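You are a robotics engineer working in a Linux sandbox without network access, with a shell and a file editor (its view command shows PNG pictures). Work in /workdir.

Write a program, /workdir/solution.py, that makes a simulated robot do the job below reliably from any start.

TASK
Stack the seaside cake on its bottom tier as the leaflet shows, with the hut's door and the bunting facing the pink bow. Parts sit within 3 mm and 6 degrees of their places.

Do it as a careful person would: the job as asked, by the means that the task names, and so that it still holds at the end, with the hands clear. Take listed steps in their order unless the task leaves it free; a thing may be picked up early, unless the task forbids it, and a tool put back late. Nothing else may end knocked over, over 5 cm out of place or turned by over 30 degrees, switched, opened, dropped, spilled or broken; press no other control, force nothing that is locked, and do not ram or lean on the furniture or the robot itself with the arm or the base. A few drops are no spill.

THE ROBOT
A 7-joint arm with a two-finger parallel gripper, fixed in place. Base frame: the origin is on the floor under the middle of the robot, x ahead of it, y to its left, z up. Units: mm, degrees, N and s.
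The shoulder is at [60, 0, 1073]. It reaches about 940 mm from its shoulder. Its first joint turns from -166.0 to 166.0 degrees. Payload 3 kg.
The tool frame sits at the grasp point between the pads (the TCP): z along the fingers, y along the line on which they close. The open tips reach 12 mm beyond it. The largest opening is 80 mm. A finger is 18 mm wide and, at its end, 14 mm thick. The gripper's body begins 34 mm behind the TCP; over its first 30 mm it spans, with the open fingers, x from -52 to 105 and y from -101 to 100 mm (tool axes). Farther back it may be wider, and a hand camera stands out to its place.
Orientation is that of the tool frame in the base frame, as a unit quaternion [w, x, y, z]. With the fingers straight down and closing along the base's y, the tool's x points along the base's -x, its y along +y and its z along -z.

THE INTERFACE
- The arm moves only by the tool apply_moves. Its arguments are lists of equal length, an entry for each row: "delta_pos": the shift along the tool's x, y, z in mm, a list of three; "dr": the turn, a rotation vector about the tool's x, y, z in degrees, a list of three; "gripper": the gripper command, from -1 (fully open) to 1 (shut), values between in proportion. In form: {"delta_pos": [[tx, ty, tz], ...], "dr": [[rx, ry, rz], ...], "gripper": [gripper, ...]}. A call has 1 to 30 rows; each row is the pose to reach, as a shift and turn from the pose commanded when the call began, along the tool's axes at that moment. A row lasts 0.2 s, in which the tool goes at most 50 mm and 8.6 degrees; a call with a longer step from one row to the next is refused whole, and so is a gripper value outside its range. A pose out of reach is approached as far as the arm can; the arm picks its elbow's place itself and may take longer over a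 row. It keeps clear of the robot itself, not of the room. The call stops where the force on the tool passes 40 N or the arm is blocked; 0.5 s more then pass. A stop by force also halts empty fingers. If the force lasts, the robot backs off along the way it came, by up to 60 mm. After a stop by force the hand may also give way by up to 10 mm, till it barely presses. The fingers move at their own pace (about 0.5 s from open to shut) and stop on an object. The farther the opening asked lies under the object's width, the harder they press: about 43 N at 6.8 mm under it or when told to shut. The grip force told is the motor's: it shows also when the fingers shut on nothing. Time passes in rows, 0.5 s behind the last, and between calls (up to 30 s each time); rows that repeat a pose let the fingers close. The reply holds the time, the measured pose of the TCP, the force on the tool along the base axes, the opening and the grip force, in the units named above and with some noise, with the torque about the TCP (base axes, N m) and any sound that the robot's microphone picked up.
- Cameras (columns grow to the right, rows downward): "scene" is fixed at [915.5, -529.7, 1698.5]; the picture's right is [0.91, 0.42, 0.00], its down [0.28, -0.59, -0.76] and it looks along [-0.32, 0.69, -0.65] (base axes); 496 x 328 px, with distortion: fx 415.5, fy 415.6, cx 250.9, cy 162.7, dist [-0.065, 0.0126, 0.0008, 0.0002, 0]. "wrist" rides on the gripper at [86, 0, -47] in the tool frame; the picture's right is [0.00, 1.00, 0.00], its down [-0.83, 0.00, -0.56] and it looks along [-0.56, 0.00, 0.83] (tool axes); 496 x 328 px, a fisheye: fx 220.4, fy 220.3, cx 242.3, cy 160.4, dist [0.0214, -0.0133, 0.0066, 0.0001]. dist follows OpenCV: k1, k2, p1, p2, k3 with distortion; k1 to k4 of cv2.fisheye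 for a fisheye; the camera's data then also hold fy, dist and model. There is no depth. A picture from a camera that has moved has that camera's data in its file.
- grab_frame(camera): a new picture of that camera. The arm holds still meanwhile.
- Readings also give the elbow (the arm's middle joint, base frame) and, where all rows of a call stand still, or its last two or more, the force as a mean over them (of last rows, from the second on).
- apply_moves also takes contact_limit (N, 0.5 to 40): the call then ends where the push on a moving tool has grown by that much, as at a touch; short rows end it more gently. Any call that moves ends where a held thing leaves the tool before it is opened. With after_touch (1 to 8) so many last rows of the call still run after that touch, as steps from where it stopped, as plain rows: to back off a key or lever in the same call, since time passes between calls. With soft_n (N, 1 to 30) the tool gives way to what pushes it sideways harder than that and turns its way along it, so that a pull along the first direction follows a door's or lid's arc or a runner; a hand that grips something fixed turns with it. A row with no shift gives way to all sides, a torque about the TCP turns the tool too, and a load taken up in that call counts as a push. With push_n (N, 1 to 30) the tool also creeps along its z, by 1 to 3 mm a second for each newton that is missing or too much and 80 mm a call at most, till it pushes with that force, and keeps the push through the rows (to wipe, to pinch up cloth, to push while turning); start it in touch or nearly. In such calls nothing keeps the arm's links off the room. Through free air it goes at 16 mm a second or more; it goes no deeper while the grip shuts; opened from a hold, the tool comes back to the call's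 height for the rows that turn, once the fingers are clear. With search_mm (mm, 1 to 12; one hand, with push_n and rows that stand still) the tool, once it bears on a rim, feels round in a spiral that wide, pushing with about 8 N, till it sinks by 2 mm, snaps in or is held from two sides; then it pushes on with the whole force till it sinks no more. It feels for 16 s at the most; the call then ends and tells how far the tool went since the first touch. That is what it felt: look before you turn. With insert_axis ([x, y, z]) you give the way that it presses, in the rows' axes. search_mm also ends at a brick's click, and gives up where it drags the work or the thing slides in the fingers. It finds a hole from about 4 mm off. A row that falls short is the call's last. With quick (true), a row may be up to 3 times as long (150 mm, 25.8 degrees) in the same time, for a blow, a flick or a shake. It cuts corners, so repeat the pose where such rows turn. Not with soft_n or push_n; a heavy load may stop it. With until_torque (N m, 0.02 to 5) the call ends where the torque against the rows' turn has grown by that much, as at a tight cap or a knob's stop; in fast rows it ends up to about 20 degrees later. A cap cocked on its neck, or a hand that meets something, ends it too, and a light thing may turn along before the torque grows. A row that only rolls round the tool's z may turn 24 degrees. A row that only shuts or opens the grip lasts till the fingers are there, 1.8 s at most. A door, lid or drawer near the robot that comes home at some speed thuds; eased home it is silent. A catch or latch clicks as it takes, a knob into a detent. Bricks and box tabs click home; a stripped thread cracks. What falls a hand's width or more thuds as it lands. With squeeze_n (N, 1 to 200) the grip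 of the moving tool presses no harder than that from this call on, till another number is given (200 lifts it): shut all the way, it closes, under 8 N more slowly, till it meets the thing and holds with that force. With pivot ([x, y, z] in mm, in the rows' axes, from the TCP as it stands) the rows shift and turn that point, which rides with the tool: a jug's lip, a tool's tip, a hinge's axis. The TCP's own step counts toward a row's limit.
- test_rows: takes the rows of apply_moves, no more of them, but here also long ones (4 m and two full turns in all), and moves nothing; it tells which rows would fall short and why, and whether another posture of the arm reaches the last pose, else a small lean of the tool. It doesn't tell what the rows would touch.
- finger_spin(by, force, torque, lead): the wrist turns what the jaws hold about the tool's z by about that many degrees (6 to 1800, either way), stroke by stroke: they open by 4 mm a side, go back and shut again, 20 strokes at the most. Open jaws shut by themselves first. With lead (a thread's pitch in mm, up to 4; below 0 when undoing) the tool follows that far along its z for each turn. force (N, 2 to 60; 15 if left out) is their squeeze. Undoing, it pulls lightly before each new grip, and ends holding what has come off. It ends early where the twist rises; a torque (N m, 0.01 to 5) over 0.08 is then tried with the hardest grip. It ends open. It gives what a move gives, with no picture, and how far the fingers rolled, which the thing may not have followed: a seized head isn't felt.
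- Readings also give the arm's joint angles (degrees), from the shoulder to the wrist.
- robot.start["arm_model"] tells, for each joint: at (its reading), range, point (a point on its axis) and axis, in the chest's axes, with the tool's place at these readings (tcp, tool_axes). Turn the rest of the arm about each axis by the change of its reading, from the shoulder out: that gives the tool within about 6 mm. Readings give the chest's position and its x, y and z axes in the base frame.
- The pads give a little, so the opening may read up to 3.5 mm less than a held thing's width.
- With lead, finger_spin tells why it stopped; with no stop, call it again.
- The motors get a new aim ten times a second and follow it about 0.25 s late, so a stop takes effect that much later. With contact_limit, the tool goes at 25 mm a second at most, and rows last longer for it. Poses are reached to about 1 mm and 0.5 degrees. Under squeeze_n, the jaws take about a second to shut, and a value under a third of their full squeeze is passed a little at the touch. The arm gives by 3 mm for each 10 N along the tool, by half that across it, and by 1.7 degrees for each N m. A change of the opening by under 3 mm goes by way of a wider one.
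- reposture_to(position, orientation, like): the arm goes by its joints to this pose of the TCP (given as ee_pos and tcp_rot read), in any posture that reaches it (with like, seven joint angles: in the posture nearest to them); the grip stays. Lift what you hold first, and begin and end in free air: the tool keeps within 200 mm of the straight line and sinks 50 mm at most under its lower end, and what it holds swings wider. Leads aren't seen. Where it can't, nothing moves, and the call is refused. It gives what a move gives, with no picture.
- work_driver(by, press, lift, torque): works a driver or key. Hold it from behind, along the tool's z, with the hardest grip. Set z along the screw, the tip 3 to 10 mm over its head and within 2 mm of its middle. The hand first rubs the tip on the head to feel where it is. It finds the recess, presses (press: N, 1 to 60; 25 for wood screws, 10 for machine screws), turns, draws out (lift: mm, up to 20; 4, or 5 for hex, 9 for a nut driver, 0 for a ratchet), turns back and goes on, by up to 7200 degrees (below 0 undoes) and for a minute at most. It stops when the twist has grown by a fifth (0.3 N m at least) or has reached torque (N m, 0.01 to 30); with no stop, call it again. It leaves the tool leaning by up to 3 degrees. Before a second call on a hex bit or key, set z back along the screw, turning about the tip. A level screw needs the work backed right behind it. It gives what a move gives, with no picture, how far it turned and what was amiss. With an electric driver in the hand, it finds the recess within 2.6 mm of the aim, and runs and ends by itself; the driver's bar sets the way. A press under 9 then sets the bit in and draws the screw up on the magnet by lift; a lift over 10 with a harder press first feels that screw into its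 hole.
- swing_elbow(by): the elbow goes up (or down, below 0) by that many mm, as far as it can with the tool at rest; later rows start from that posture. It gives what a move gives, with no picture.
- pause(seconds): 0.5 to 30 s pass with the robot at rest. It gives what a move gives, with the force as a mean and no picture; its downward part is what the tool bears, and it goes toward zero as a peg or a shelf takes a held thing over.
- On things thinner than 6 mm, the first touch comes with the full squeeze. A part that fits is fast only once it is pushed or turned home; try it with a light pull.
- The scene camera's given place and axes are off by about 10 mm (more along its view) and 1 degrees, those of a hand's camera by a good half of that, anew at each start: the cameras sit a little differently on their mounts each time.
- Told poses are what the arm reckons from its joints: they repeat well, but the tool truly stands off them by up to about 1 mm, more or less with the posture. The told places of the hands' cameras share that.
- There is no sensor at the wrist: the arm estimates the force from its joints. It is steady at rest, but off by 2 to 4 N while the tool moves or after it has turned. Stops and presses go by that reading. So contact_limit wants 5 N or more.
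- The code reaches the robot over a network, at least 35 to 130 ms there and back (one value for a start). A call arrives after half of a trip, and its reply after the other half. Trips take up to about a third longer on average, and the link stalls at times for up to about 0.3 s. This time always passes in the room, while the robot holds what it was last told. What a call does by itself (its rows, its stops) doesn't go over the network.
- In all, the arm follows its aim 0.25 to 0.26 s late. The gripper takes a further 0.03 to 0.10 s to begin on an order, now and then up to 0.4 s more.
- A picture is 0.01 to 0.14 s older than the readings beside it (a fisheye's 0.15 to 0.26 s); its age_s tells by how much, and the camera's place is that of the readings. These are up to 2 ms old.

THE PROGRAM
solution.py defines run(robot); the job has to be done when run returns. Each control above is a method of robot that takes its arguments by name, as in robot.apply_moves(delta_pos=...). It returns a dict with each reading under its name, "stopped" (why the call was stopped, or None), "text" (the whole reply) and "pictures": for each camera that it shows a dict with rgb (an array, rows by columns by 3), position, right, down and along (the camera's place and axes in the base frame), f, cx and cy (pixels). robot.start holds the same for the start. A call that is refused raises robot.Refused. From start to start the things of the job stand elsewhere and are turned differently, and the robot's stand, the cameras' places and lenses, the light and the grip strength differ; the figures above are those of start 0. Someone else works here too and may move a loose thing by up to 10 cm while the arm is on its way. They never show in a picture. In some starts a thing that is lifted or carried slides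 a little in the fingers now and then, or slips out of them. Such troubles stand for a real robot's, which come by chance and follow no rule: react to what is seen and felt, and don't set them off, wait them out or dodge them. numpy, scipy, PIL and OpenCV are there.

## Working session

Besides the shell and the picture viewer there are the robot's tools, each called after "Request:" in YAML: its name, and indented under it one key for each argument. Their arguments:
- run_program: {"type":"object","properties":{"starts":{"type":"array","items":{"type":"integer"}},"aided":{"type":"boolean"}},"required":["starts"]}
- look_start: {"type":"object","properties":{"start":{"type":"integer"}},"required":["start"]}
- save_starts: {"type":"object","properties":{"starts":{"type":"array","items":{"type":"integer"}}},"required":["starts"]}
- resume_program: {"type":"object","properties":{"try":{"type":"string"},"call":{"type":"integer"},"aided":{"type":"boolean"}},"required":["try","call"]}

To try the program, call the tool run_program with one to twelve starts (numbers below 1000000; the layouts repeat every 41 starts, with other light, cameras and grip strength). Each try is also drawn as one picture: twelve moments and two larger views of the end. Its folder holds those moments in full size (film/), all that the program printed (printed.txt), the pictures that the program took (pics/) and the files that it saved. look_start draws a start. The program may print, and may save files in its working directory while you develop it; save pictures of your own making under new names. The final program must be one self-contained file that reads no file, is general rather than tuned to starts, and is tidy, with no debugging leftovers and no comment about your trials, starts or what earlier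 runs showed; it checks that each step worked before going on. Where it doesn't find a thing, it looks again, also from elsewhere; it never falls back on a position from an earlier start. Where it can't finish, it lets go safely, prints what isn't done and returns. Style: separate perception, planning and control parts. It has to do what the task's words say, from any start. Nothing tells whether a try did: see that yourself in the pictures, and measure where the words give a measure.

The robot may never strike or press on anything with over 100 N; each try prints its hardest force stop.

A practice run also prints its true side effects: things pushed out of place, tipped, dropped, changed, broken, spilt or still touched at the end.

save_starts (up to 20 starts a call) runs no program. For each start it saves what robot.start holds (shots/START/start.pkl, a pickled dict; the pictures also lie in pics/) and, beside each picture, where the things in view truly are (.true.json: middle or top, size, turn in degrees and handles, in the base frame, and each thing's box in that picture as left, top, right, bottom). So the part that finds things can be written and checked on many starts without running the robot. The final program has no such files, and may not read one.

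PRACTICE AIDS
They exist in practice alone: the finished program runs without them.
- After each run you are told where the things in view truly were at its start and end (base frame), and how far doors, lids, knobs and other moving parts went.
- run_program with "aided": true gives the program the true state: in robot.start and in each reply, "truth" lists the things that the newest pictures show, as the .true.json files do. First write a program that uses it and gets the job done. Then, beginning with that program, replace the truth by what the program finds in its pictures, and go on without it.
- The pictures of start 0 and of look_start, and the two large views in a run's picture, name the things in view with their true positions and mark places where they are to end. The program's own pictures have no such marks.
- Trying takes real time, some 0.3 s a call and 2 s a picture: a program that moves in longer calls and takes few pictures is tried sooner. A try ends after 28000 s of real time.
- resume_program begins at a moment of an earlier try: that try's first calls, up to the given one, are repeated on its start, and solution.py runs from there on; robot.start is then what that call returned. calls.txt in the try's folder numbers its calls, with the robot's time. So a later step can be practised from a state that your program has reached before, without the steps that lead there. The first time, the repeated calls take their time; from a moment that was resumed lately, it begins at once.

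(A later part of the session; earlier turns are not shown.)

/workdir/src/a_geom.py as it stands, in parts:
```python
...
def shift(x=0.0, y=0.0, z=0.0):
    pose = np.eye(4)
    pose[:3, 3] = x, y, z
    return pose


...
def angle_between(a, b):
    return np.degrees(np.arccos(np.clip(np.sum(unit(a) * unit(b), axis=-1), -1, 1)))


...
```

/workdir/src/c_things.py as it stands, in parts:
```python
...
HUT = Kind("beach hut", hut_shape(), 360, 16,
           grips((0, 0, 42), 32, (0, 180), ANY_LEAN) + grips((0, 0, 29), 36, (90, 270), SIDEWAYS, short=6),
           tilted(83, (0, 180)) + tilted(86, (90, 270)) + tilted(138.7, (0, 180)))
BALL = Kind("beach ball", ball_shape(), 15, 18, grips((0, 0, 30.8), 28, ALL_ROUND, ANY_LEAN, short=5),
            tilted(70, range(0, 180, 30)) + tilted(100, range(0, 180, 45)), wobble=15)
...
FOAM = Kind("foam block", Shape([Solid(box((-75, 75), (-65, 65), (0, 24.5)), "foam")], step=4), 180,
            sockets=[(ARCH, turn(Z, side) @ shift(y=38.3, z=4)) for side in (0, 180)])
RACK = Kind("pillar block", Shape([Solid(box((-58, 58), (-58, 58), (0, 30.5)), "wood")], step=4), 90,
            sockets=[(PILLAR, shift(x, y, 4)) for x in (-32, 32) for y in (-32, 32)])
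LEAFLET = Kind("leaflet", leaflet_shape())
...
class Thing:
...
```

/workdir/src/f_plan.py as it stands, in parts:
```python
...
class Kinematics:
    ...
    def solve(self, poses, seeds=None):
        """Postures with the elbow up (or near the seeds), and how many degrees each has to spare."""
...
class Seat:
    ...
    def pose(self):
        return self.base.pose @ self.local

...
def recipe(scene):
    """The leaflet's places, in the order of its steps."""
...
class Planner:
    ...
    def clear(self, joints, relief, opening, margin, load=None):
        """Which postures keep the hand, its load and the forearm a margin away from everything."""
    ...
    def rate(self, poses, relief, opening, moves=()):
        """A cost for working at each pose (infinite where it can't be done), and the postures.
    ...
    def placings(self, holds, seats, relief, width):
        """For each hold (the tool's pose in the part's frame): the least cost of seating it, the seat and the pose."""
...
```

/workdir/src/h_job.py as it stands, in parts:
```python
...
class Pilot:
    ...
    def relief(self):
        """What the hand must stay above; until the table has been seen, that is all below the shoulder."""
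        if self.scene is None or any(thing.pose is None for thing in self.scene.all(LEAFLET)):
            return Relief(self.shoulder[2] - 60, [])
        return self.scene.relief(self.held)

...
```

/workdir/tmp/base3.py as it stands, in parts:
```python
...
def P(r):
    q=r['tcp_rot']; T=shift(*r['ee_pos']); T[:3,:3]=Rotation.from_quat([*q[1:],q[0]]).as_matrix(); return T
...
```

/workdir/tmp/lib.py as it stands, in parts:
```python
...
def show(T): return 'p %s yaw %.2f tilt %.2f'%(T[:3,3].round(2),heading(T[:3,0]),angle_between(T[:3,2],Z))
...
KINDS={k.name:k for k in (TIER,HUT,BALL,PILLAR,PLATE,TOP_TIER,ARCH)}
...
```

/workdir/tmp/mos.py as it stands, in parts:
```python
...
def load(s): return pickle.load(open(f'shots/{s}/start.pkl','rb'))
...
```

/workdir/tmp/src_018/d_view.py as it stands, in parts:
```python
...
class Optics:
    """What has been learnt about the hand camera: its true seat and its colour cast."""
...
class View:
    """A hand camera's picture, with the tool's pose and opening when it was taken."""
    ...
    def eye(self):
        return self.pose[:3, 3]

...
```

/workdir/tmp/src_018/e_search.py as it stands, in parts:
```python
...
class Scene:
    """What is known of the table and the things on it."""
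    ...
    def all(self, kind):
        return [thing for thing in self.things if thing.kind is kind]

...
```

```bash
cd /workdir; sed -n '14,200p' runs/019_start25/trace.txt | cut -c1-170; echo; sed -n '14,34p' runs/019_start7/trace.txt | cut -c1-170; sed -n '14,17p' runs/019_start20/trace.txt | cut -c1-170;  sed -n '14,17p' runs/019_start31/trace.txt | cut -c1-170
```

```text
  55.0 gauge p[225.  665.8 741.1] y0.0 t0.0 [ 1.11 -1.56  1.2  -0.13 -0.03  0.56] [0.04 0.  ]
  71.3 locate beach hut [9, 10] True p[429.4 510.7 756.5] y103.9 t82.3 0.78 ERR [-0.3  0.1  1.2] y-2 t83 1.0s
  71.3 grasp beach hut 1 None 0.1s
  71.3 grasp beach hut 4 (4.2, 32, 'lean 40') 0.2s
  87.6 picked beach hut v 11 w 31.7
  87.6 place True False
  98.3 sight 12 hand [-1.2  0.5  0.6 -0.2  0.4 -0.1] 0.66 base [-0.  0.  0. -0.] 0.79 w 31.7 ERR [-1.2  0.1  0.9] y0 t1
 100.6 sight 13 hand [-0.3  0.  -0.3 -0.1  0.1 -0. ] 0.61 base [-0.  0.  0. -0.] 0.82 w 31.7 ERR [-1.2 -0.4  1.7] y-0 t0
 105.2 press 20 12 False went 19.3 side [0.6 0.3] [1.4, -0.5, 2.4]
 108.3 place False True
 120.1 locate beach hut [14, 15] True p[264.5 628.  804.6] y-0.1 t0.6 0.75 ERR [-0.4 -0.4  0.9] y-0 t0 0.9s
 120.1 grasp beach hut 1 (0.0, 32, 'lean 1') 0.1s
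 134.2 picked beach hut v 16 w 31.7
 137.2 sight 17 hand [ 0.3 -0.4 -0.6  0.8 -1.5 -0. ] 0.64 base [0.  0.2 0.  0. ] 0.93 w 31.7 ERR [-1.2 -0.4  0.9] y-0 t1
 139.6 sight 18 hand [ 0.1 -0.2 -0.4 -0.1 -0.3  0.1] 0.59 base [ 0.2 -0.2  0.   0. ] 0.92 w 31.7 ERR [-1.2 -0.6  1.7] y-0 t2
 147.2 press 24 12 False went 21.8 side [-0.1  0.3] [-1.9, -4.7, 10.4]
 150.9 released beach hut v 19 [-0.6  0.6 -0.  -0.  -0.  -0.6] 0.79 ERR [-1.4  0.3  1.4] y-0 t0
 161.4 locate beach ball [20, 21] True p[290.7 515.2 741.1] y41.1 t0.0 0.78 ERR [-0.3  0.2  1.6] y1 t0 1.3s
 161.4 grasp beach ball 1 (0.6, 28, 'lean 6') 0.3s
 177.7 picked beach ball v 22 w 25.3
 181.8 sight 23 hand [-0.2  0.1 -0.8  0.3  0.6  1.3] 0.76 base [-0.4  0.4  0.  -0.1] 0.82 w 25.3 ERR [-0.5  0.5  2. ] y-1 t1
 184.2 sight 24 hand [ 0.5  0.1 -0.1 -0.1 -0.4  0. ] 0.73 base [ 0.4 -0.2  0.   0. ] 0.83 w 25.3 ERR [-0.4 -0.1  2.1] y-1 t1
 190.0 press 26 12 False went 23.8 side [0. 0.] [0.3, 0.2, 2.2]
 194.8 released beach ball v 25 [-0.1 -0.1 -0.   0.  -0.  75.1] 0.83 ERR [ 0.2 -0.3  1.6] y-1 t0
 205.3 locate cake pillar [26, 27] True p[ 36.4 562.  744.5] y1.8 t0.3 0.76 ERR [-0.6 -0.7  1.3] y2 t0 0.6s
 205.3 grasp cake pillar 4 (0.0, 25, 'lean 0') 0.7s
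 219.5 picked cake pillar v 28 w 23.4
 224.4 sight 29 hand [ 0.3 -0.5 -0.2 -0.4 -0.1  0. ] 0.70 base [-0.3 -0.  -0.   0.1] 0.92 w 23.4 ERR [-0.8 -1.   1.6] y2 t1
 226.8 sight 30 hand [ 0.1 -0.1 -0.1 -0.  -0.2  0. ] 0.66 base [0.1 0.  0.  0. ] 0.93 w 23.3 ERR [-0.7 -0.9  1.1] y2 t0
 235.7 press 46 12 False went 43.6 side [ 0.3 -0.1] [-0.3, -1.6, 3.7]
 240.4 released cake pillar v 31 [ 0.2 -0.7  0.   0.   0.   0. ] 0.71 ERR [-0.8 -0.8  1.9] y3 t0
 251.3 locate cake pillar [32, 33] True p[-27.7 562.1 744.4] y-0.9 t0.3 0.74 ERR [-0.6 -0.6  1.1] y-1 t0 0.3s
 251.3 grasp cake pillar 3 (0.0, 25, 'lean 0') 0.3s
 267.2 picked cake pillar v 34 w 23.8
 272.6 sight 35 hand [ 0.3  0.4 -0.5  0.4 -0.2 -0. ] 0.68 base [ 0.2 -0.2  0.  -0. ] 0.84 w 23.6 ERR [-0.1 -0.4  1.6] y-1 t0
 275.0 sight 36 hand [ 0.4  0.2 -0.  -0.1 -0.  -0.3] 0.70 base [-0.2  0.   0.   0.1] 0.86 w 23.6 ERR [-0.2 -0.2  1.1] y-1 t0
 289.3 press 46 12 False went 41.7 side [0.  0.7] [1.5, -0.2, 3.6]
 293.2 released cake pillar v 37 [ 0.4  0.3  0.  -0.  -0.   0. ] 0.72 ERR [-0.6 -0.2  2. ] y0 t0
 305.6 locate cake pillar [38, 39] True p[ 36.6 626.5 744.5] y1.3 t0.2 0.77 ERR [-0.4 -0.4  1.3] y1 t0 0.6s
 305.6 grasp cake pillar 2 (0.0, 25, 'lean 0') 0.4s
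 319.3 picked cake pillar v 40 w 23.5
 323.6 sight 41 hand [ 0.3 -0.3 -0.4 -0.6 -0.   0. ] 0.65 base [-0.1  0.2  0.  -0. ] 0.91 w 23.5 ERR [-1.  -0.1  1.2] y1 t1
 326.0 sight 42 hand [ 0.5 -0.2 -0.  -0.  -0.1 -0. ] 0.68 base [-0.2 -0.1  0.   0.1] 0.90 w 23.5 ERR [-0.9 -0.3  1. ] y1 t0
 333.4 press 46 12 False went 43.8 side [-0.2  0.1] [-0.7, -4.2, 12.1]
 337.0 released cake pillar v 43 [-0.2 -1.1  0.   0.   0.   0.2] 0.68 ERR [-1.1 -1.2  2. ] y2 t0
 347.8 locate cake pillar [44, 45] True p[-27.4 626.2 744.7] y-1.4 t0.2 0.77 ERR [-0.3 -0.6  1.4] y-1 t0 0.4s
 347.8 grasp cake pillar 1 (0.0, 25, 'lean 0') 0.6s
 363.8 picked cake pillar v 46 w 23.4
 367.8 sight 47 hand [ 0.3 -0.3 -0.  -0.  -0.1  0. ] 0.69 base [ 0.2  0.1  0.  -0.1] 0.86 w 23.3 ERR [-0.5 -1.3  1.3] y-1 t0
 370.2 sight 48 hand [ 0.3 -0.4  0.1 -0.1 -0.1 -0. ] 0.70 base [-0.  -0.2  0.  -0.1] 0.85 w 23.3 ERR [-0.7 -0.6  0.9] y-1 t0
 384.8 press 46 12 False went 43.5 side [ 0.  -0.8] [-0.3, -1.0, 8.6]
 388.7 released cake pillar v 49 [-0.3 -0.9 -0.  -0.  -0.  -0. ] 0.73 ERR [-0.2 -0.5  2. ] y-3 t0
 399.0 locate separator plate [50, 51] True p[ -4.3 784.2 741.1] y69.2 t0.1 0.72 ERR [-0.3 -0.8  1.6] y-0 t0 0.9s
 399.0 grasp separator plate 1 (0.6, 12, 'lean 6') 0.3s
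 414.2 picked separator plate v 52 w 11.5
 418.7 sight 53 hand [-0.3 -0.2  0.6 -0.1  0.1 -0.3] 0.51 base [-0.  0.  0. -0.] 0.81 w 11.5 ERR [-0.5 -0.6  0.5] y0 t0
 420.8 sight 54 hand [-0.2 -0.3  0.  -0.   0.  -0. ] 0.52 base [-0.  0.  0. -0.] 0.81 w 11.5 ERR [-0.6 -0.4  0.8] y1 t0
 423.8 press 12 6 False went 12.4 side [-0.6  0.2] [-1.0, -0.7, -1.1]
 428.3    follow stopped in row 6: the force on the tool changed by as much as was asked; the commanded pose now lies on the row's line, as far along as the tool got {'st
 428.3 press 12 6 True went 6.9 side [0.  0.1] [0.2, 0.7, 1.0]
 432.6    follow stopped in row 7: the force on the tool changed by as much as was asked; the commanded pose now lies on the row's line, as far along as the tool got {'st
 432.6 press 12 6 True went 6.7 side [0.5 0.4] [-0.2, -0.3, 1.8]
 439.4 press 17 12 False went 13.1 side [0.6 0.5] [-2.0, -1.9, 7.6]
 444.2 released separator plate v 55 [-0.  -0.2 -0.  -0.   0.  67.6] 0.56 ERR [-0.9 -0.7  2. ] y0 t0
 455.2 locate top tier [56, 57] True p[410.6 751.6 741.1] y-13.8 t0.0 0.81 ERR [-0.4 -0.4  1.1] y0 t0 1.7s
 455.2 grasp top tier 1 (1.2, 21.5, 'lean 12') 0.1s
 471.8 picked top tier v 58 w 21.4
 477.8 sight 59 hand [-0.   0.4 -0.2  0.1  0.1 -0.2] 0.82 base [ 0.5 -0.3  0.   0.1] 0.68 w 21.4 ERR [ 0.2 -0.7  1.5] y1 t0
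 480.1 sight 60 hand [ 0.5  0.2  0.4  0.  -0.   0.1] 0.81 base [-0.2 -0.2  0.  -0.1] 0.69 w 21.4 ERR [ 0.6 -0.6  1.2] y0 t0
 488.2 press 41.5 12 False went 37.9 side [ 0.4 -0.4] [1.0, 1.5, 4.3]
 493.1 released top tier v 61 [ 0.1 -0.5 -0.1  0.1  0.  -0.3] 0.69 ERR [ 1.2 -0.7  1.9] y0 t0
 504.7 locate bunting arch [62, 63] True p[485.1 648.2 744.7] y-0.0 t2.1 0.77 ERR [-0.1  0.2  0.3] y-0 t2 0.5s
 504.7 grasp bunting arch 1 (0.0, 4, 'lean 2') 0.1s
 519.2 picked bunting arch v 64 w 4.4
 524.6 sight 65 hand [ 0.5 -0.4 -0.1 -0.2  0.1  0.2] 0.75 base [-0.6  1.3 -0.  -0. ] 0.66 w 4.4 ERR [0.1 0.4 0.9] y0 t1
 527.0 sight 66 hand [ 0.3 -0.1 -0.3  0.   0.1 -0.1] 0.75 base [-0.3  0.  -0.   0.1] 0.69 w 4.4 ERR [-0.5  0.3  1.7] y0 t0
 538.2    follow stopped in row 6: the force on the tool changed by as much as was asked; the commanded pose now lies on the row's line, as far along as the tool got {'st
 538.2 press 28 8 True went 3.6 side [ 0.  -0.1] [-0.3, 0.1, 0.3]
 540.9 sight 67 hand [ 0.   0.4 -0.1  0.1  0.1 -0. ] 0.77 base [ 0.5  0.1 -0.   0.1] 0.69 w 4.4 ERR [-0.2  0.1  1.3] y0 t0
 548.4    follow stopped in row 14: the force on the tool changed by as much as was asked; the commanded pose now lies on the row's line, as far along as the tool got {'s
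 548.4 press 28 8 True went 23.4 side [-0.2  0.1] [0.6, 0.1, 0.1]
 552.2 SETBACK the bunting arch doesn't sit in its place v 68
 562.4 locate bunting arch [69, 70] True p[224.7 666.4 944.1] y67.3 t2.9 0.77 ERR [0.2 0.2 1.6] y0 t3 1.0s

  52.7 gauge p[609.1 168.9 740.6] y-149.3 t0.0 [ 1.52 -1.84 -6.46  0.37  0.85 -0.27] [ 0.02 -0.02]
  52.7 locate beach hut [0, 1, 2, 3, 4, 5, 6, 7] True p[ 852.1 -155.   740.6] y-28.1 t0.0 0.83 ERR [-0.9 -0.   0.8] y178 t0 4.8s
  74.8 locate beach hut [8, 9] True p[ 852.4 -154.8  740.5] y153.4 t0.0 0.67 ERR [-0.6  0.2  0.8] y-1 t0 1.2s
  74.8 grasp beach hut 1 (0.6, 32, 'lean 6') 0.1s
  90.7 picked beach hut v 10 w 31.6
  96.5 sight 11 hand [-0.3  0.1  0.1  0.3 -0.9 -0. ] 0.91 base [-0.1 -0.1  0.   0. ] 0.95 w 31.6 ERR [0.1 0.2 0.8] y-0 t1
  98.8 sight 12 hand [-0.   0.1  0.2  0.2 -0.   0.2] 0.92 base [ 0.3 -0.1 -0.  -0. ] 0.92 w 31.6 ERR [-0.9  0.   0.6] y-1 t1
 112.5 press 24 12 False went 23.3 side [0.  0.4] [1.3, 1.1, 3.0]
 118.1 released beach hut v 13 [ 1.5 -0.5 -0.  -0.   0.   0. ] 0.89 ERR [-1.7 -0.4  0.8] y-0 t0
 130.3 locate beach ball [14, 15] True p[ 827.  -204.7  743.4] y-33.1 t70.8 0.88 ERR [-0.8 -0.2  0.8] y-0 t70 2.0s
 130.3 grasp beach ball 1 None 0.1s
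 130.3 grasp beach ball 4 (6.0, 28, 'lean 11') 0.2s
 152.6 picked beach ball v 16 w 26.4
 152.6 place True False
 159.7 sight 17 hand [-0.6  0.2 -0.5 -2.1 -1.2  0.5] 0.75 base [ 0.  0.  0. -0.] 0.69 w 26.4 ERR [-0.3  0.6  0.9] y-1 t2
 162.3 sight 18 hand [ 0.1  0.   0.1 -0.5 -0.5 -0.2] 0.73 base [ 0.  0.  0. -0.] 0.46 w 26.4 ERR [-0.5  0.1  0.8] y-1 t0
 167.6 press 22 12 False went 22.2 side [-0.2 -0.2] [0.3, -0.8, 0.1]
 170.9 place False True
 183.3 locate beach ball [19, 20] True p[595.2 116.7 799.5] y75.8 t0.6 0.78 ERR [-0.6 -0.1  0.9] y-0 t0 2.0s
 183.3 grasp beach ball 1 None 0.2s
 183.3 grasp beach ball 4 None 0.1s
  55.3 gauge p[235.8 600.5 740.8] y-46.4 t0.0 [ 1.42  2.16  3.93 -0.28 -0.21  0.51] [-0. -0.]
  55.3 locate beach ball [0, 1, 2, 3, 4, 5, 6, 7] True p[438.  523.9 746.1] y87.6 t7.9 0.83 ERR [-0.5 -0.2  0.3] y-1 t3 4.6s
  75.2 locate beach hut [8, 9] True p[617.6 601.  740.8] y-79.1 t0.0 0.86 ERR [-0.4  0.   1.1] y-0 t0 0.9s
  75.2 grasp beach hut 1 None 0.0s
  52.6 gauge p[679.6 323.2 740.9] y110.8 t0.0 [-2.28  0.69 10.12 -0.09  0.27  0.36] [0.04 0.  ]
  71.2 locate beach hut [8, 9] True p[914.5  14.6 740.8] y142.6 t0.0 0.84 ERR [0.5 0.6 1.1] y1 t0 0.9s
  71.2 grasp beach hut 1 None 0.1s
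  71.2 grasp beach hut 4 None 0.0s
```

```bash
cd /workdir; cat >> tmp/lib.py <<'EOF'
KINDS.update({k.name:k for k in (FOAM,RACK,LEAFLET)})
def runlog(run):
    out=[]; f=open(f'/workdir/runs/{run}/views.pkl','rb')
    while True:
        try: out.append(pickle.load(f))
        except EOFError: return out
def mkview(d):
    O=Optics(); O.correction=d['corr']; O.cast=d['cast']; v=View(d['p'],d['tool'],d['w'],O); v.rgb=d['p']['rgb']; return v
def mkscene(d):
    s=d['scene']; sc=Scene(s['things'][0][1],ConvexHull(s['outline'])); sc.table=s['table']; sc.things+=[Thing(KINDS[n],p) for n,p in s['things'][1:]]; return sc
def planner(n): return Planner(pickle.load(open(f'/workdir/shots/{n%41 if n%41<40 else 0}/start.pkl','rb')))
EOF
cat > tmp/t1.py <<'EOF'
exec(open('/workdir/tmp/lib.py').read())
for run,n,i,kind in (('019_start31',31,11,HUT),('019_start20',20,11,HUT),('019_start7',7,22,BALL)):
    L=runlog(run); sc=mkscene(L[i]); P=planner(n); th=sc.all(kind)[0]; rel=sc.relief(th)
    print(run,P.kinematics.shoulder,show(th.pose))
    seats=[s for s in recipe(sc) if s.kind is kind]
    gs=[g for g in kind.grips if angle_between(g.pose[:3,2],-Z)<44]
    if kind is BALL: gs=[g for g in gs if angle_between(g.pose[:3,2],-Z)<13]
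    tools=np.array([th.pose@g.pose for g in gs]); j,sp=P.kinematics.solve(tools)
    cl=P.clear(j,rel,gs[0].width+20,4)
    c=P.rate(tools,rel,gs[0].width+20,[(np.eye(4), shift(z=-70)), (shift(z=45), np.eye(4))])[0]
    pl=P.placings(np.array([g.pose for g in gs]),seats,rel,gs[0].width)
    pt=np.array([seats[0].pose@g.pose for g in gs]); j2,sp2=P.kinematics.solve(pt)
    for k,g in enumerate(gs[:: 1 if kind is HUT else 1]):
        if kind is BALL and k%5!=2: continue
        print(g.pose[:3,2].round(2), 'spare %.0f'%sp[k], j[k].round(), cl[k], c[k].round(1), '| place', round(pl[k][0],1), '%.0f'%sp2[k], j2[k].round())
print(P.kinematics.low,P.kinematics.high)
EOF
python3 tmp/t1.py
```

```text
019_start31 [  60.1    0.2 1073. ] p [914.49  14.56 740.81] yaw 142.57 tilt 0.02
[-0.67  0.   -0.74] spare 11 [  3.  73.   0.  53. -55.  32. -97.] False inf | place -24.9 36 [ 37.  51.   0.  78. -43.  72. -53.]
[-0.59  0.   -0.81] spare 9 [   3.   74.    0.   51.  -43.   34. -108.] False inf | place -24.9 38 [ 35.  49.   0.  80. -38.  67. -55.]
[-0.5   0.   -0.87] spare 4 [   3.   76.    0.   46.  -31.   39. -118.] False inf | place -24.9 41 [ 34.  47.   0.  83. -33.  63. -58.]
[-0.41  0.   -0.91] spare -8 [   3.   81.    0.   34.  -21.   48. -127.] True inf | place -24.9 43 [ 33.  45.   0.  85. -28.  58. -62.]
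[-0.31  0.   -0.95] spare -90 [   3.   71.    0.   51.  -15.   47. -131.] False inf | place -24.9 43 [ 31.  44.   0.  87. -22.  55. -66.]
[-0.21  0.   -0.98] spare -90 [   3.   92.    0.   34.   -8.   69. -138.] False inf | place -24.9 39 [ 30.  43.   0.  88. -15.  51. -71.]
[-0.1   0.   -0.99] spare -90 [   2.   86.    0.   34.   -4.   72. -140.] False inf | place -24.9 37 [ 29.  42.   0.  90.  -8.  49. -77.]
[ 0.  0. -1.] spare -90 [   1.   95.    0.   34.   -0.   88. -142.] False inf | place -24.9 35 [ 28.  42.   0.  91.   0.  47. -83.]
[ 0.1   0.   -0.99] spare -90 [   0.   96.    0.   34.    4.  100. -142.] False inf | place -24.9 35 [ 26.  42.   0.  91.   8.  47. -90.]
[ 0.21  0.   -0.98] spare -90 [  -1.   99.    0.   34.    8.  117. -141.] False inf | place -24.9 35 [ 25.  42.   0.  91.  16.  47. -97.]
[ 0.31  0.   -0.95] spare -90 [  -4.  119.    0.   34.   27.  161. -121.] False inf | place -24.9 36 [  24.   42.    0.   91.   24.   48. -103.]
[ 0.41  0.   -0.91] spare -90 [  1. 158.   0.  34. 151. 171. -11.] False inf | place -24.9 38 [  23.   43.    0.   91.   32.   50. -109.]
[ 0.5   0.   -0.87] spare -90 [ -2. 129.   0.  94. 148. 169. -13.] False inf | place -23.4 41 [  22.   43.    0.   90.   39.   53. -114.]
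[ 0.59  0.   -0.81] spare -90 [-26.  99.   0. 131. 129. 138. -19.] False inf | place inf 45 [  20.   44.    0.   89.   45.   57. -119.]
[ 0.67  0.   -0.74] spare -90 [120. 172.   0.  34. 279. 150. -11.] False inf | place inf 43 [  19.   46.    0.   87.   50.   61. -123.]
[ 0.67 -0.   -0.74] spare -90 [ 120.  172.    0.   34.  279.  150. -191.] False inf | place -24.9 43 [19. 46.  0. 87. 50. 61. 57.]
[ 0.59 -0.   -0.81] spare -90 [ -26.   99.    0.  131.  129.  138. -199.] False inf | place -24.9 45 [20. 44.  0. 89. 45. 57. 61.]
[ 0.5  -0.   -0.87] spare -90 [  -2.  129.    0.   94.  148.  169. -193.] False inf | place -24.9 41 [22. 43.  0. 90. 39. 53. 66.]
[ 0.41 -0.   -0.91] spare -90 [   1.  158.    0.   34.  151.  171. -191.] False inf | place -24.9 38 [23. 43.  0. 91. 32. 50. 71.]
[ 0.31 -0.   -0.95] spare -90 [ -4. 119.   0.  34.  27. 162.  59.] False inf | place -24.9 32 [24. 42.  0. 91. 24. 48. 77.]
[ 0.21 -0.   -0.98] spare -90 [ -1.  99.   0.  34.   8. 117.  39.] False inf | place -24.9 26 [25. 42.  0. 91. 16. 47. 83.]
[ 0.1  -0.   -0.99] spare -90 [  0.  96.   0.  34.   4. 100.  38.] False inf | place -24.7 19 [26. 42.  0. 91.  8. 47. 90.]
[-0.  0. -1.] spare -90 [ 1. 95.  0. 34. -0. 88. 38.] False inf | place -24.0 12 [28. 42.  0. 91.  0. 47. 97.]
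[-0.1   0.   -0.99] spare -90 [ 2. 86.  0. 34. -4. 72. 40.] False inf | place -23.2 6 [ 29.  42.   0.  90.  -8.  49. 103.]
[-0.21  0.   -0.98] spare -90 [ 3. 92.  0. 34. -8. 69. 42.] False inf | place -22.5 0 [ 30.  43.   0.  88. -15.  51. 109.]
[-0.31  0.   -0.95] spare -90 [  3.  91.   0.  34. -13.  61.  45.] False inf | place inf -5 [ 31.  44.   0.  87. -22.  55. 114.]
[-0.41  0.   -0.91] spare -8 [  3.  81.   0.  34. -21.  48.  53.] False inf | place inf -9 [ 33.  45.   0.  85. -28.  58. 118.]
[-0.5   0.   -0.87] spare 4 [  3.  76.   0.  46. -31.  39.  62.] False inf | place inf -13 [ 34.  47.   0.  83. -33.  63. 122.]
[-0.59  0.   -0.81] spare 9 [  3.  74.   0.  51. -43.  34.  72.] False inf | place inf -16 [ 35.  49.   0.  80. -38.  67. 125.]
[-0.67  0.   -0.74] spare 11 [  3.  73.   0.  53. -55.  32.  83.] False inf | place inf -18 [ 37.  51.   0.  78. -43.  72. 127.]
019_start20 [  60.     0.  1073.2] p [617.65 601.05 740.81] yaw -79.13 tilt 0.00
[-0.67  0.   -0.74] spare 19 [43. 67.  0. 61. 57. 42. 81.] False inf | place -22.7 28 [ 68.  30.   0. 115.  72.  40.  54.]
[-0.59  0.   -0.81] spare 18 [43. 67.  0. 60. 48. 42. 89.] False inf | place -22.7 24 [ 70.  30.   0. 115.  64.  36.  62.]
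[-0.5   0.   -0.87] spare 12 [44. 68.  0. 58. 38. 43. 97.] False inf | place -22.7 21 [ 71.  29.   0. 115.  55.  33.  70.]
[-0.41  0.   -0.91] spare 4 [ 44.  69.   0.  54.  28.  46. 105.] False inf | place -22.6 19 [ 72.  29.   0. 116.  44.  31.  81.]
[-0.31  0.   -0.95] spare -4 [ 45.  72.   0.  49.  19.  51. 113.] False inf | place -21.9 18 [ 72.  29.   0. 115.  32.  31.  91.]
[-0.21  0.   -0.98] spare -10 [ 45.  76.   0.  40.  12.  58. 119.] False inf | place -20.7 7 [ 73.  30.   0. 114.  20.  32. 102.]
[-0.1   0.   -0.99] spare -90 [ 46.  79.   0.  34.   5.  65. 123.] False inf | place inf -3 [ 73.  30.   0. 113.   9.  35. 112.]
[ 0.  0. -1.] spare -90 [ 47.  89.   0.  34.   0.  78. 126.] False inf | place inf -11 [ 74.  31.   0. 110.   0.  39. 120.]
[ 0.1   0.   -0.99] spare -90 [ 48.  83.   0.  34.  -5.  81. 128.] False inf | place inf -18 [ 75.  32.   0. 108.  -7.  44. 127.]
[ 0.21  0.   -0.98] spare -90 [ 50.  93.   0.  34.  -9.  94. 129.] False inf | place inf -23 [ 76.  34.   0. 104. -13.  49. 132.]
[ 0.31  0.   -0.95] spare -90 [ 51.  91.   0.  34. -14. 101. 129.] False inf | place inf -26 [  77.   35.    0.  101.  -18.   55. -225.]
[ 0.41  0.   -0.91] spare -90 [ 52.  99.   0.  34. -20. 116. 125.] False inf | place inf -23 [  79.   38.    0.   97.  -22.   62. -222.]
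[ 0.5   0.   -0.87] spare -90 [ 55. 107.   0.  34. -31. 136. 114.] False inf | place inf -20 [  80.   40.    0.   93.  -26.   68. -219.]
[ 0.59  0.   -0.81] spare -90 [ 58. 125.   0.  34. -61. 154.  83.] False inf | place inf -19 [  81.   43.    0.   89.  -29.   74. -218.]
[ 0.67  0.   -0.74] spare -90 [ 59. 138.   0.  34. -85. 154.  62.] False inf | place inf -18 [  83.   46.    0.   84.  -32.   81. -217.]
[ 0.67 -0.   -0.74] spare -90 [  59.  138.    0.   34.  -85.  154. -118.] False inf | place -22.7 42 [ 83.  46.   0.  84. -32.  81. -37.]
[ 0.59 -0.   -0.81] spare -90 [ 58. 126.   0.  34. -61. 154. -97.] False inf | place -22.7 46 [ 81.  43.   0.  89. -29.  75. -38.]
[ 0.5  -0.   -0.87] spare -90 [ 55. 107.   0.  34. -31. 136. -66.] False inf | place -22.7 49 [ 80.  40.   0.  93. -26.  68. -39.]
[ 0.41 -0.   -0.91] spare -90 [ 52.  99.   0.  34. -20. 116. -55.] False inf | place -22.7 50 [ 79.  38.   0.  97. -22.  62. -42.]
[ 0.31 -0.   -0.95] spare -90 [ 51.  85.   0.  34. -14.  98. -51.] False inf | place -22.7 43 [ 77.  35.   0. 101. -18.  55. -45.]
[ 0.21 -0.   -0.98] spare -90 [ 50.  93.   0.  34.  -9.  95. -52.] False inf | place -22.7 37 [ 76.  34.   0. 104. -13.  49. -48.]
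[ 0.1  -0.   -0.99] spare -90 [ 48.  90.   0.  34.  -5.  85. -52.] False inf | place -22.7 32 [ 75.  32.   0. 108.  -7.  44. -53.]
[-0.  0. -1.] spare -90 [ 47.  76.   0.  35.   0.  69. -54.] False inf | place -22.7 27 [ 74.  31.   0. 110.   0.  39. -60.]
[-0.1   0.   -0.99] spare -90 [ 46.  78.   0.  34.   5.  65. -57.] False inf | place -22.7 23 [ 73.  30.   0. 113.   9.  35. -68.]
[-0.21  0.   -0.98] spare -2 [ 45.  76.   0.  40.  12.  58. -61.] False inf | place -22.7 20 [ 73.  30.   0. 114.  20.  32. -78.]
[-0.31  0.   -0.95] spare 7 [ 45.  72.   0.  49.  19.  51. -67.] False inf | place -22.5 19 [ 72.  29.   0. 115.  32.  31. -89.]
[-0.41  0.   -0.91] spare 12 [ 44.  69.   0.  54.  28.  46. -75.] False inf | place -22.6 19 [ 72.  29.   0. 115.  44.  31. -99.]
[-0.5   0.   -0.87] spare 16 [ 44.  68.   0.  58.  38.  43. -83.] False inf | place -21.2 21 [  71.   29.    0.  115.   55.   33. -110.]
[-0.59  0.   -0.81] spare 18 [ 43.  68.   0.  60.  48.  42. -91.] False inf | place inf 24 [  70.   30.    0.  115.   64.   36. -118.]
[-0.67  0.   -0.74] spare 19 [ 43.  67.   0.  61.  57.  42. -99.] False inf | place inf 28 [  68.   30.    0.  115.   72.   40. -126.]
019_start7 [  60.      -0.076 1073.1  ] p [595.24 116.71 799.46] yaw 75.77 tilt 0.60
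[ 0.  0. -1.] spare 19 [ 12.  23.   0. 127.  -1.  31. -63.] False inf | place -15.5 4 [  15.   17.    0.  136.   -0.   27. -195.]
[ 0.  0. -1.] spare 19 [ 12.  23.   0. 127.  -1.  31. -78.] False inf | place -15.5 -11 [  15.   17.    0.  136.   -0.   27. -210.]
[ 0.  0. -1.] spare 19 [ 12.  23.   0. 127.  -1.  31. -93.] False inf | place -15.5 -26 [ 15.  17.   0. 136.  -0.  27. 135.]
[ 0.  0. -1.] spare 19 [  12.   23.    0.  127.   -1.   31. -108.] False inf | place -15.5 -11 [ 15.  17.   0. 136.  -0.  27. 120.]
[ 0.  0. -1.] spare 19 [  12.   23.    0.  127.   -1.   31. -123.] False inf | place -15.5 4 [ 15.  17.   0. 136.  -0.  27. 105.]
[ 0.  0. -1.] spare 19 [  12.   23.    0.  127.   -1.   31. -138.] False inf | place -15.5 15 [ 15.  17.   0. 136.  -0.  27.  90.]
[ 0.  0. -1.] spare 19 [  12.   23.    0.  127.   -1.   31. -153.] False inf | place -15.5 15 [ 15.  17.   0. 136.  -0.  27.  75.]
[-0.  0. -1.] spare 19 [  12.   23.    0.  127.   -1.   31. -168.] False inf | place -15.5 15 [ 15.  17.   0. 136.  -0.  27.  60.]
[-0.  0. -1.] spare 16 [  12.   23.    0.  127.   -1.   31. -183.] False inf | place -15.5 15 [ 15.  17.   0. 136.  -0.  27.  45.]
[-0.  0. -1.] spare 1 [  12.   23.    0.  127.   -1.   31. -198.] False inf | place -15.5 15 [ 15.  17.   0. 136.  -0.  27.  30.]
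[-0.  0. -1.] spare -14 [  12.   23.    0.  127.   -1.   31. -213.] False inf | place -15.5 15 [ 15.  17.   0. 136.  -0.  27.  15.]
[-0.  0. -1.] spare -23 [ 12.  23.   0. 127.  -1.  31. 132.] False inf | place -15.5 15 [ 15.  17.   0. 136.  -0.  27.  -0.]
[-0.  0. -1.] spare -8 [ 12.  23.   0. 127.  -1.  31. 117.] False inf | place -15.5 15 [ 15.  17.   0. 136.  -0.  27. -15.]
[-0. -0. -1.] spare 7 [ 12.  23.   0. 127.  -1.  31. 102.] False inf | place -15.5 15 [ 15.  17.   0. 136.  -0.  27. -30.]
[-0. -0. -1.] spare 19 [ 12.  23.   0. 127.  -1.  31.  87.] False inf | place -15.5 15 [ 15.  17.   0. 136.  -0.  27. -45.]
[-0. -0. -1.] spare 19 [ 12.  23.   0. 127.  -1.  31.  72.] False inf | place -15.5 15 [ 15.  17.   0. 136.  -0.  27. -60.]
[-0. -0. -1.] spare 19 [ 12.  23.   0. 127.  -1.  31.  57.] False inf | place -15.5 15 [ 15.  17.   0. 136.  -0.  27. -75.]
[-0. -0. -1.] spare 19 [ 12.  23.   0. 127.  -1.  31.  42.] False inf | place -15.5 15 [ 15.  17.   0. 136.  -0.  27. -90.]
[-0. -0. -1.] spare 19 [ 12.  23.   0. 127.  -1.  31.  27.] False inf | place -15.5 15 [  15.   17.    0.  136.   -0.   27. -105.]
[ 0. -0. -1.] spare 19 [ 12.  23.   0. 127.  -1.  31.  12.] False inf | place -15.5 15 [  15.   17.    0.  136.   -0.   27. -120.]
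[ 0. -0. -1.] spare 19 [ 12.  23.   0. 127.  -1.  31.  -3.] False inf | place -15.5 15 [  15.   17.    0.  136.   -0.   27. -135.]
[ 0. -0. -1.] spare 19 [ 12.  23.   0. 127.  -1.  31. -18.] False inf | place -15.5 15 [  15.   17.    0.  136.   -0.   27. -150.]
[ 0. -0. -1.] spare 19 [ 12.  23.   0. 127.  -1.  31. -33.] False inf | place -15.5 15 [  15.   17.    0.  136.   -0.   27. -165.]
[ 0. -0. -1.] spare 19 [ 12.  23.   0. 127.  -1.  31. -48.] False inf | place -15.5 15 [  15.   17.    0.  136.   -0.   27. -180.]
[-154.  -89. -154.   42. -110.   12. -199.] [154.  89. 154. 164. 110. 169. 109.]
```

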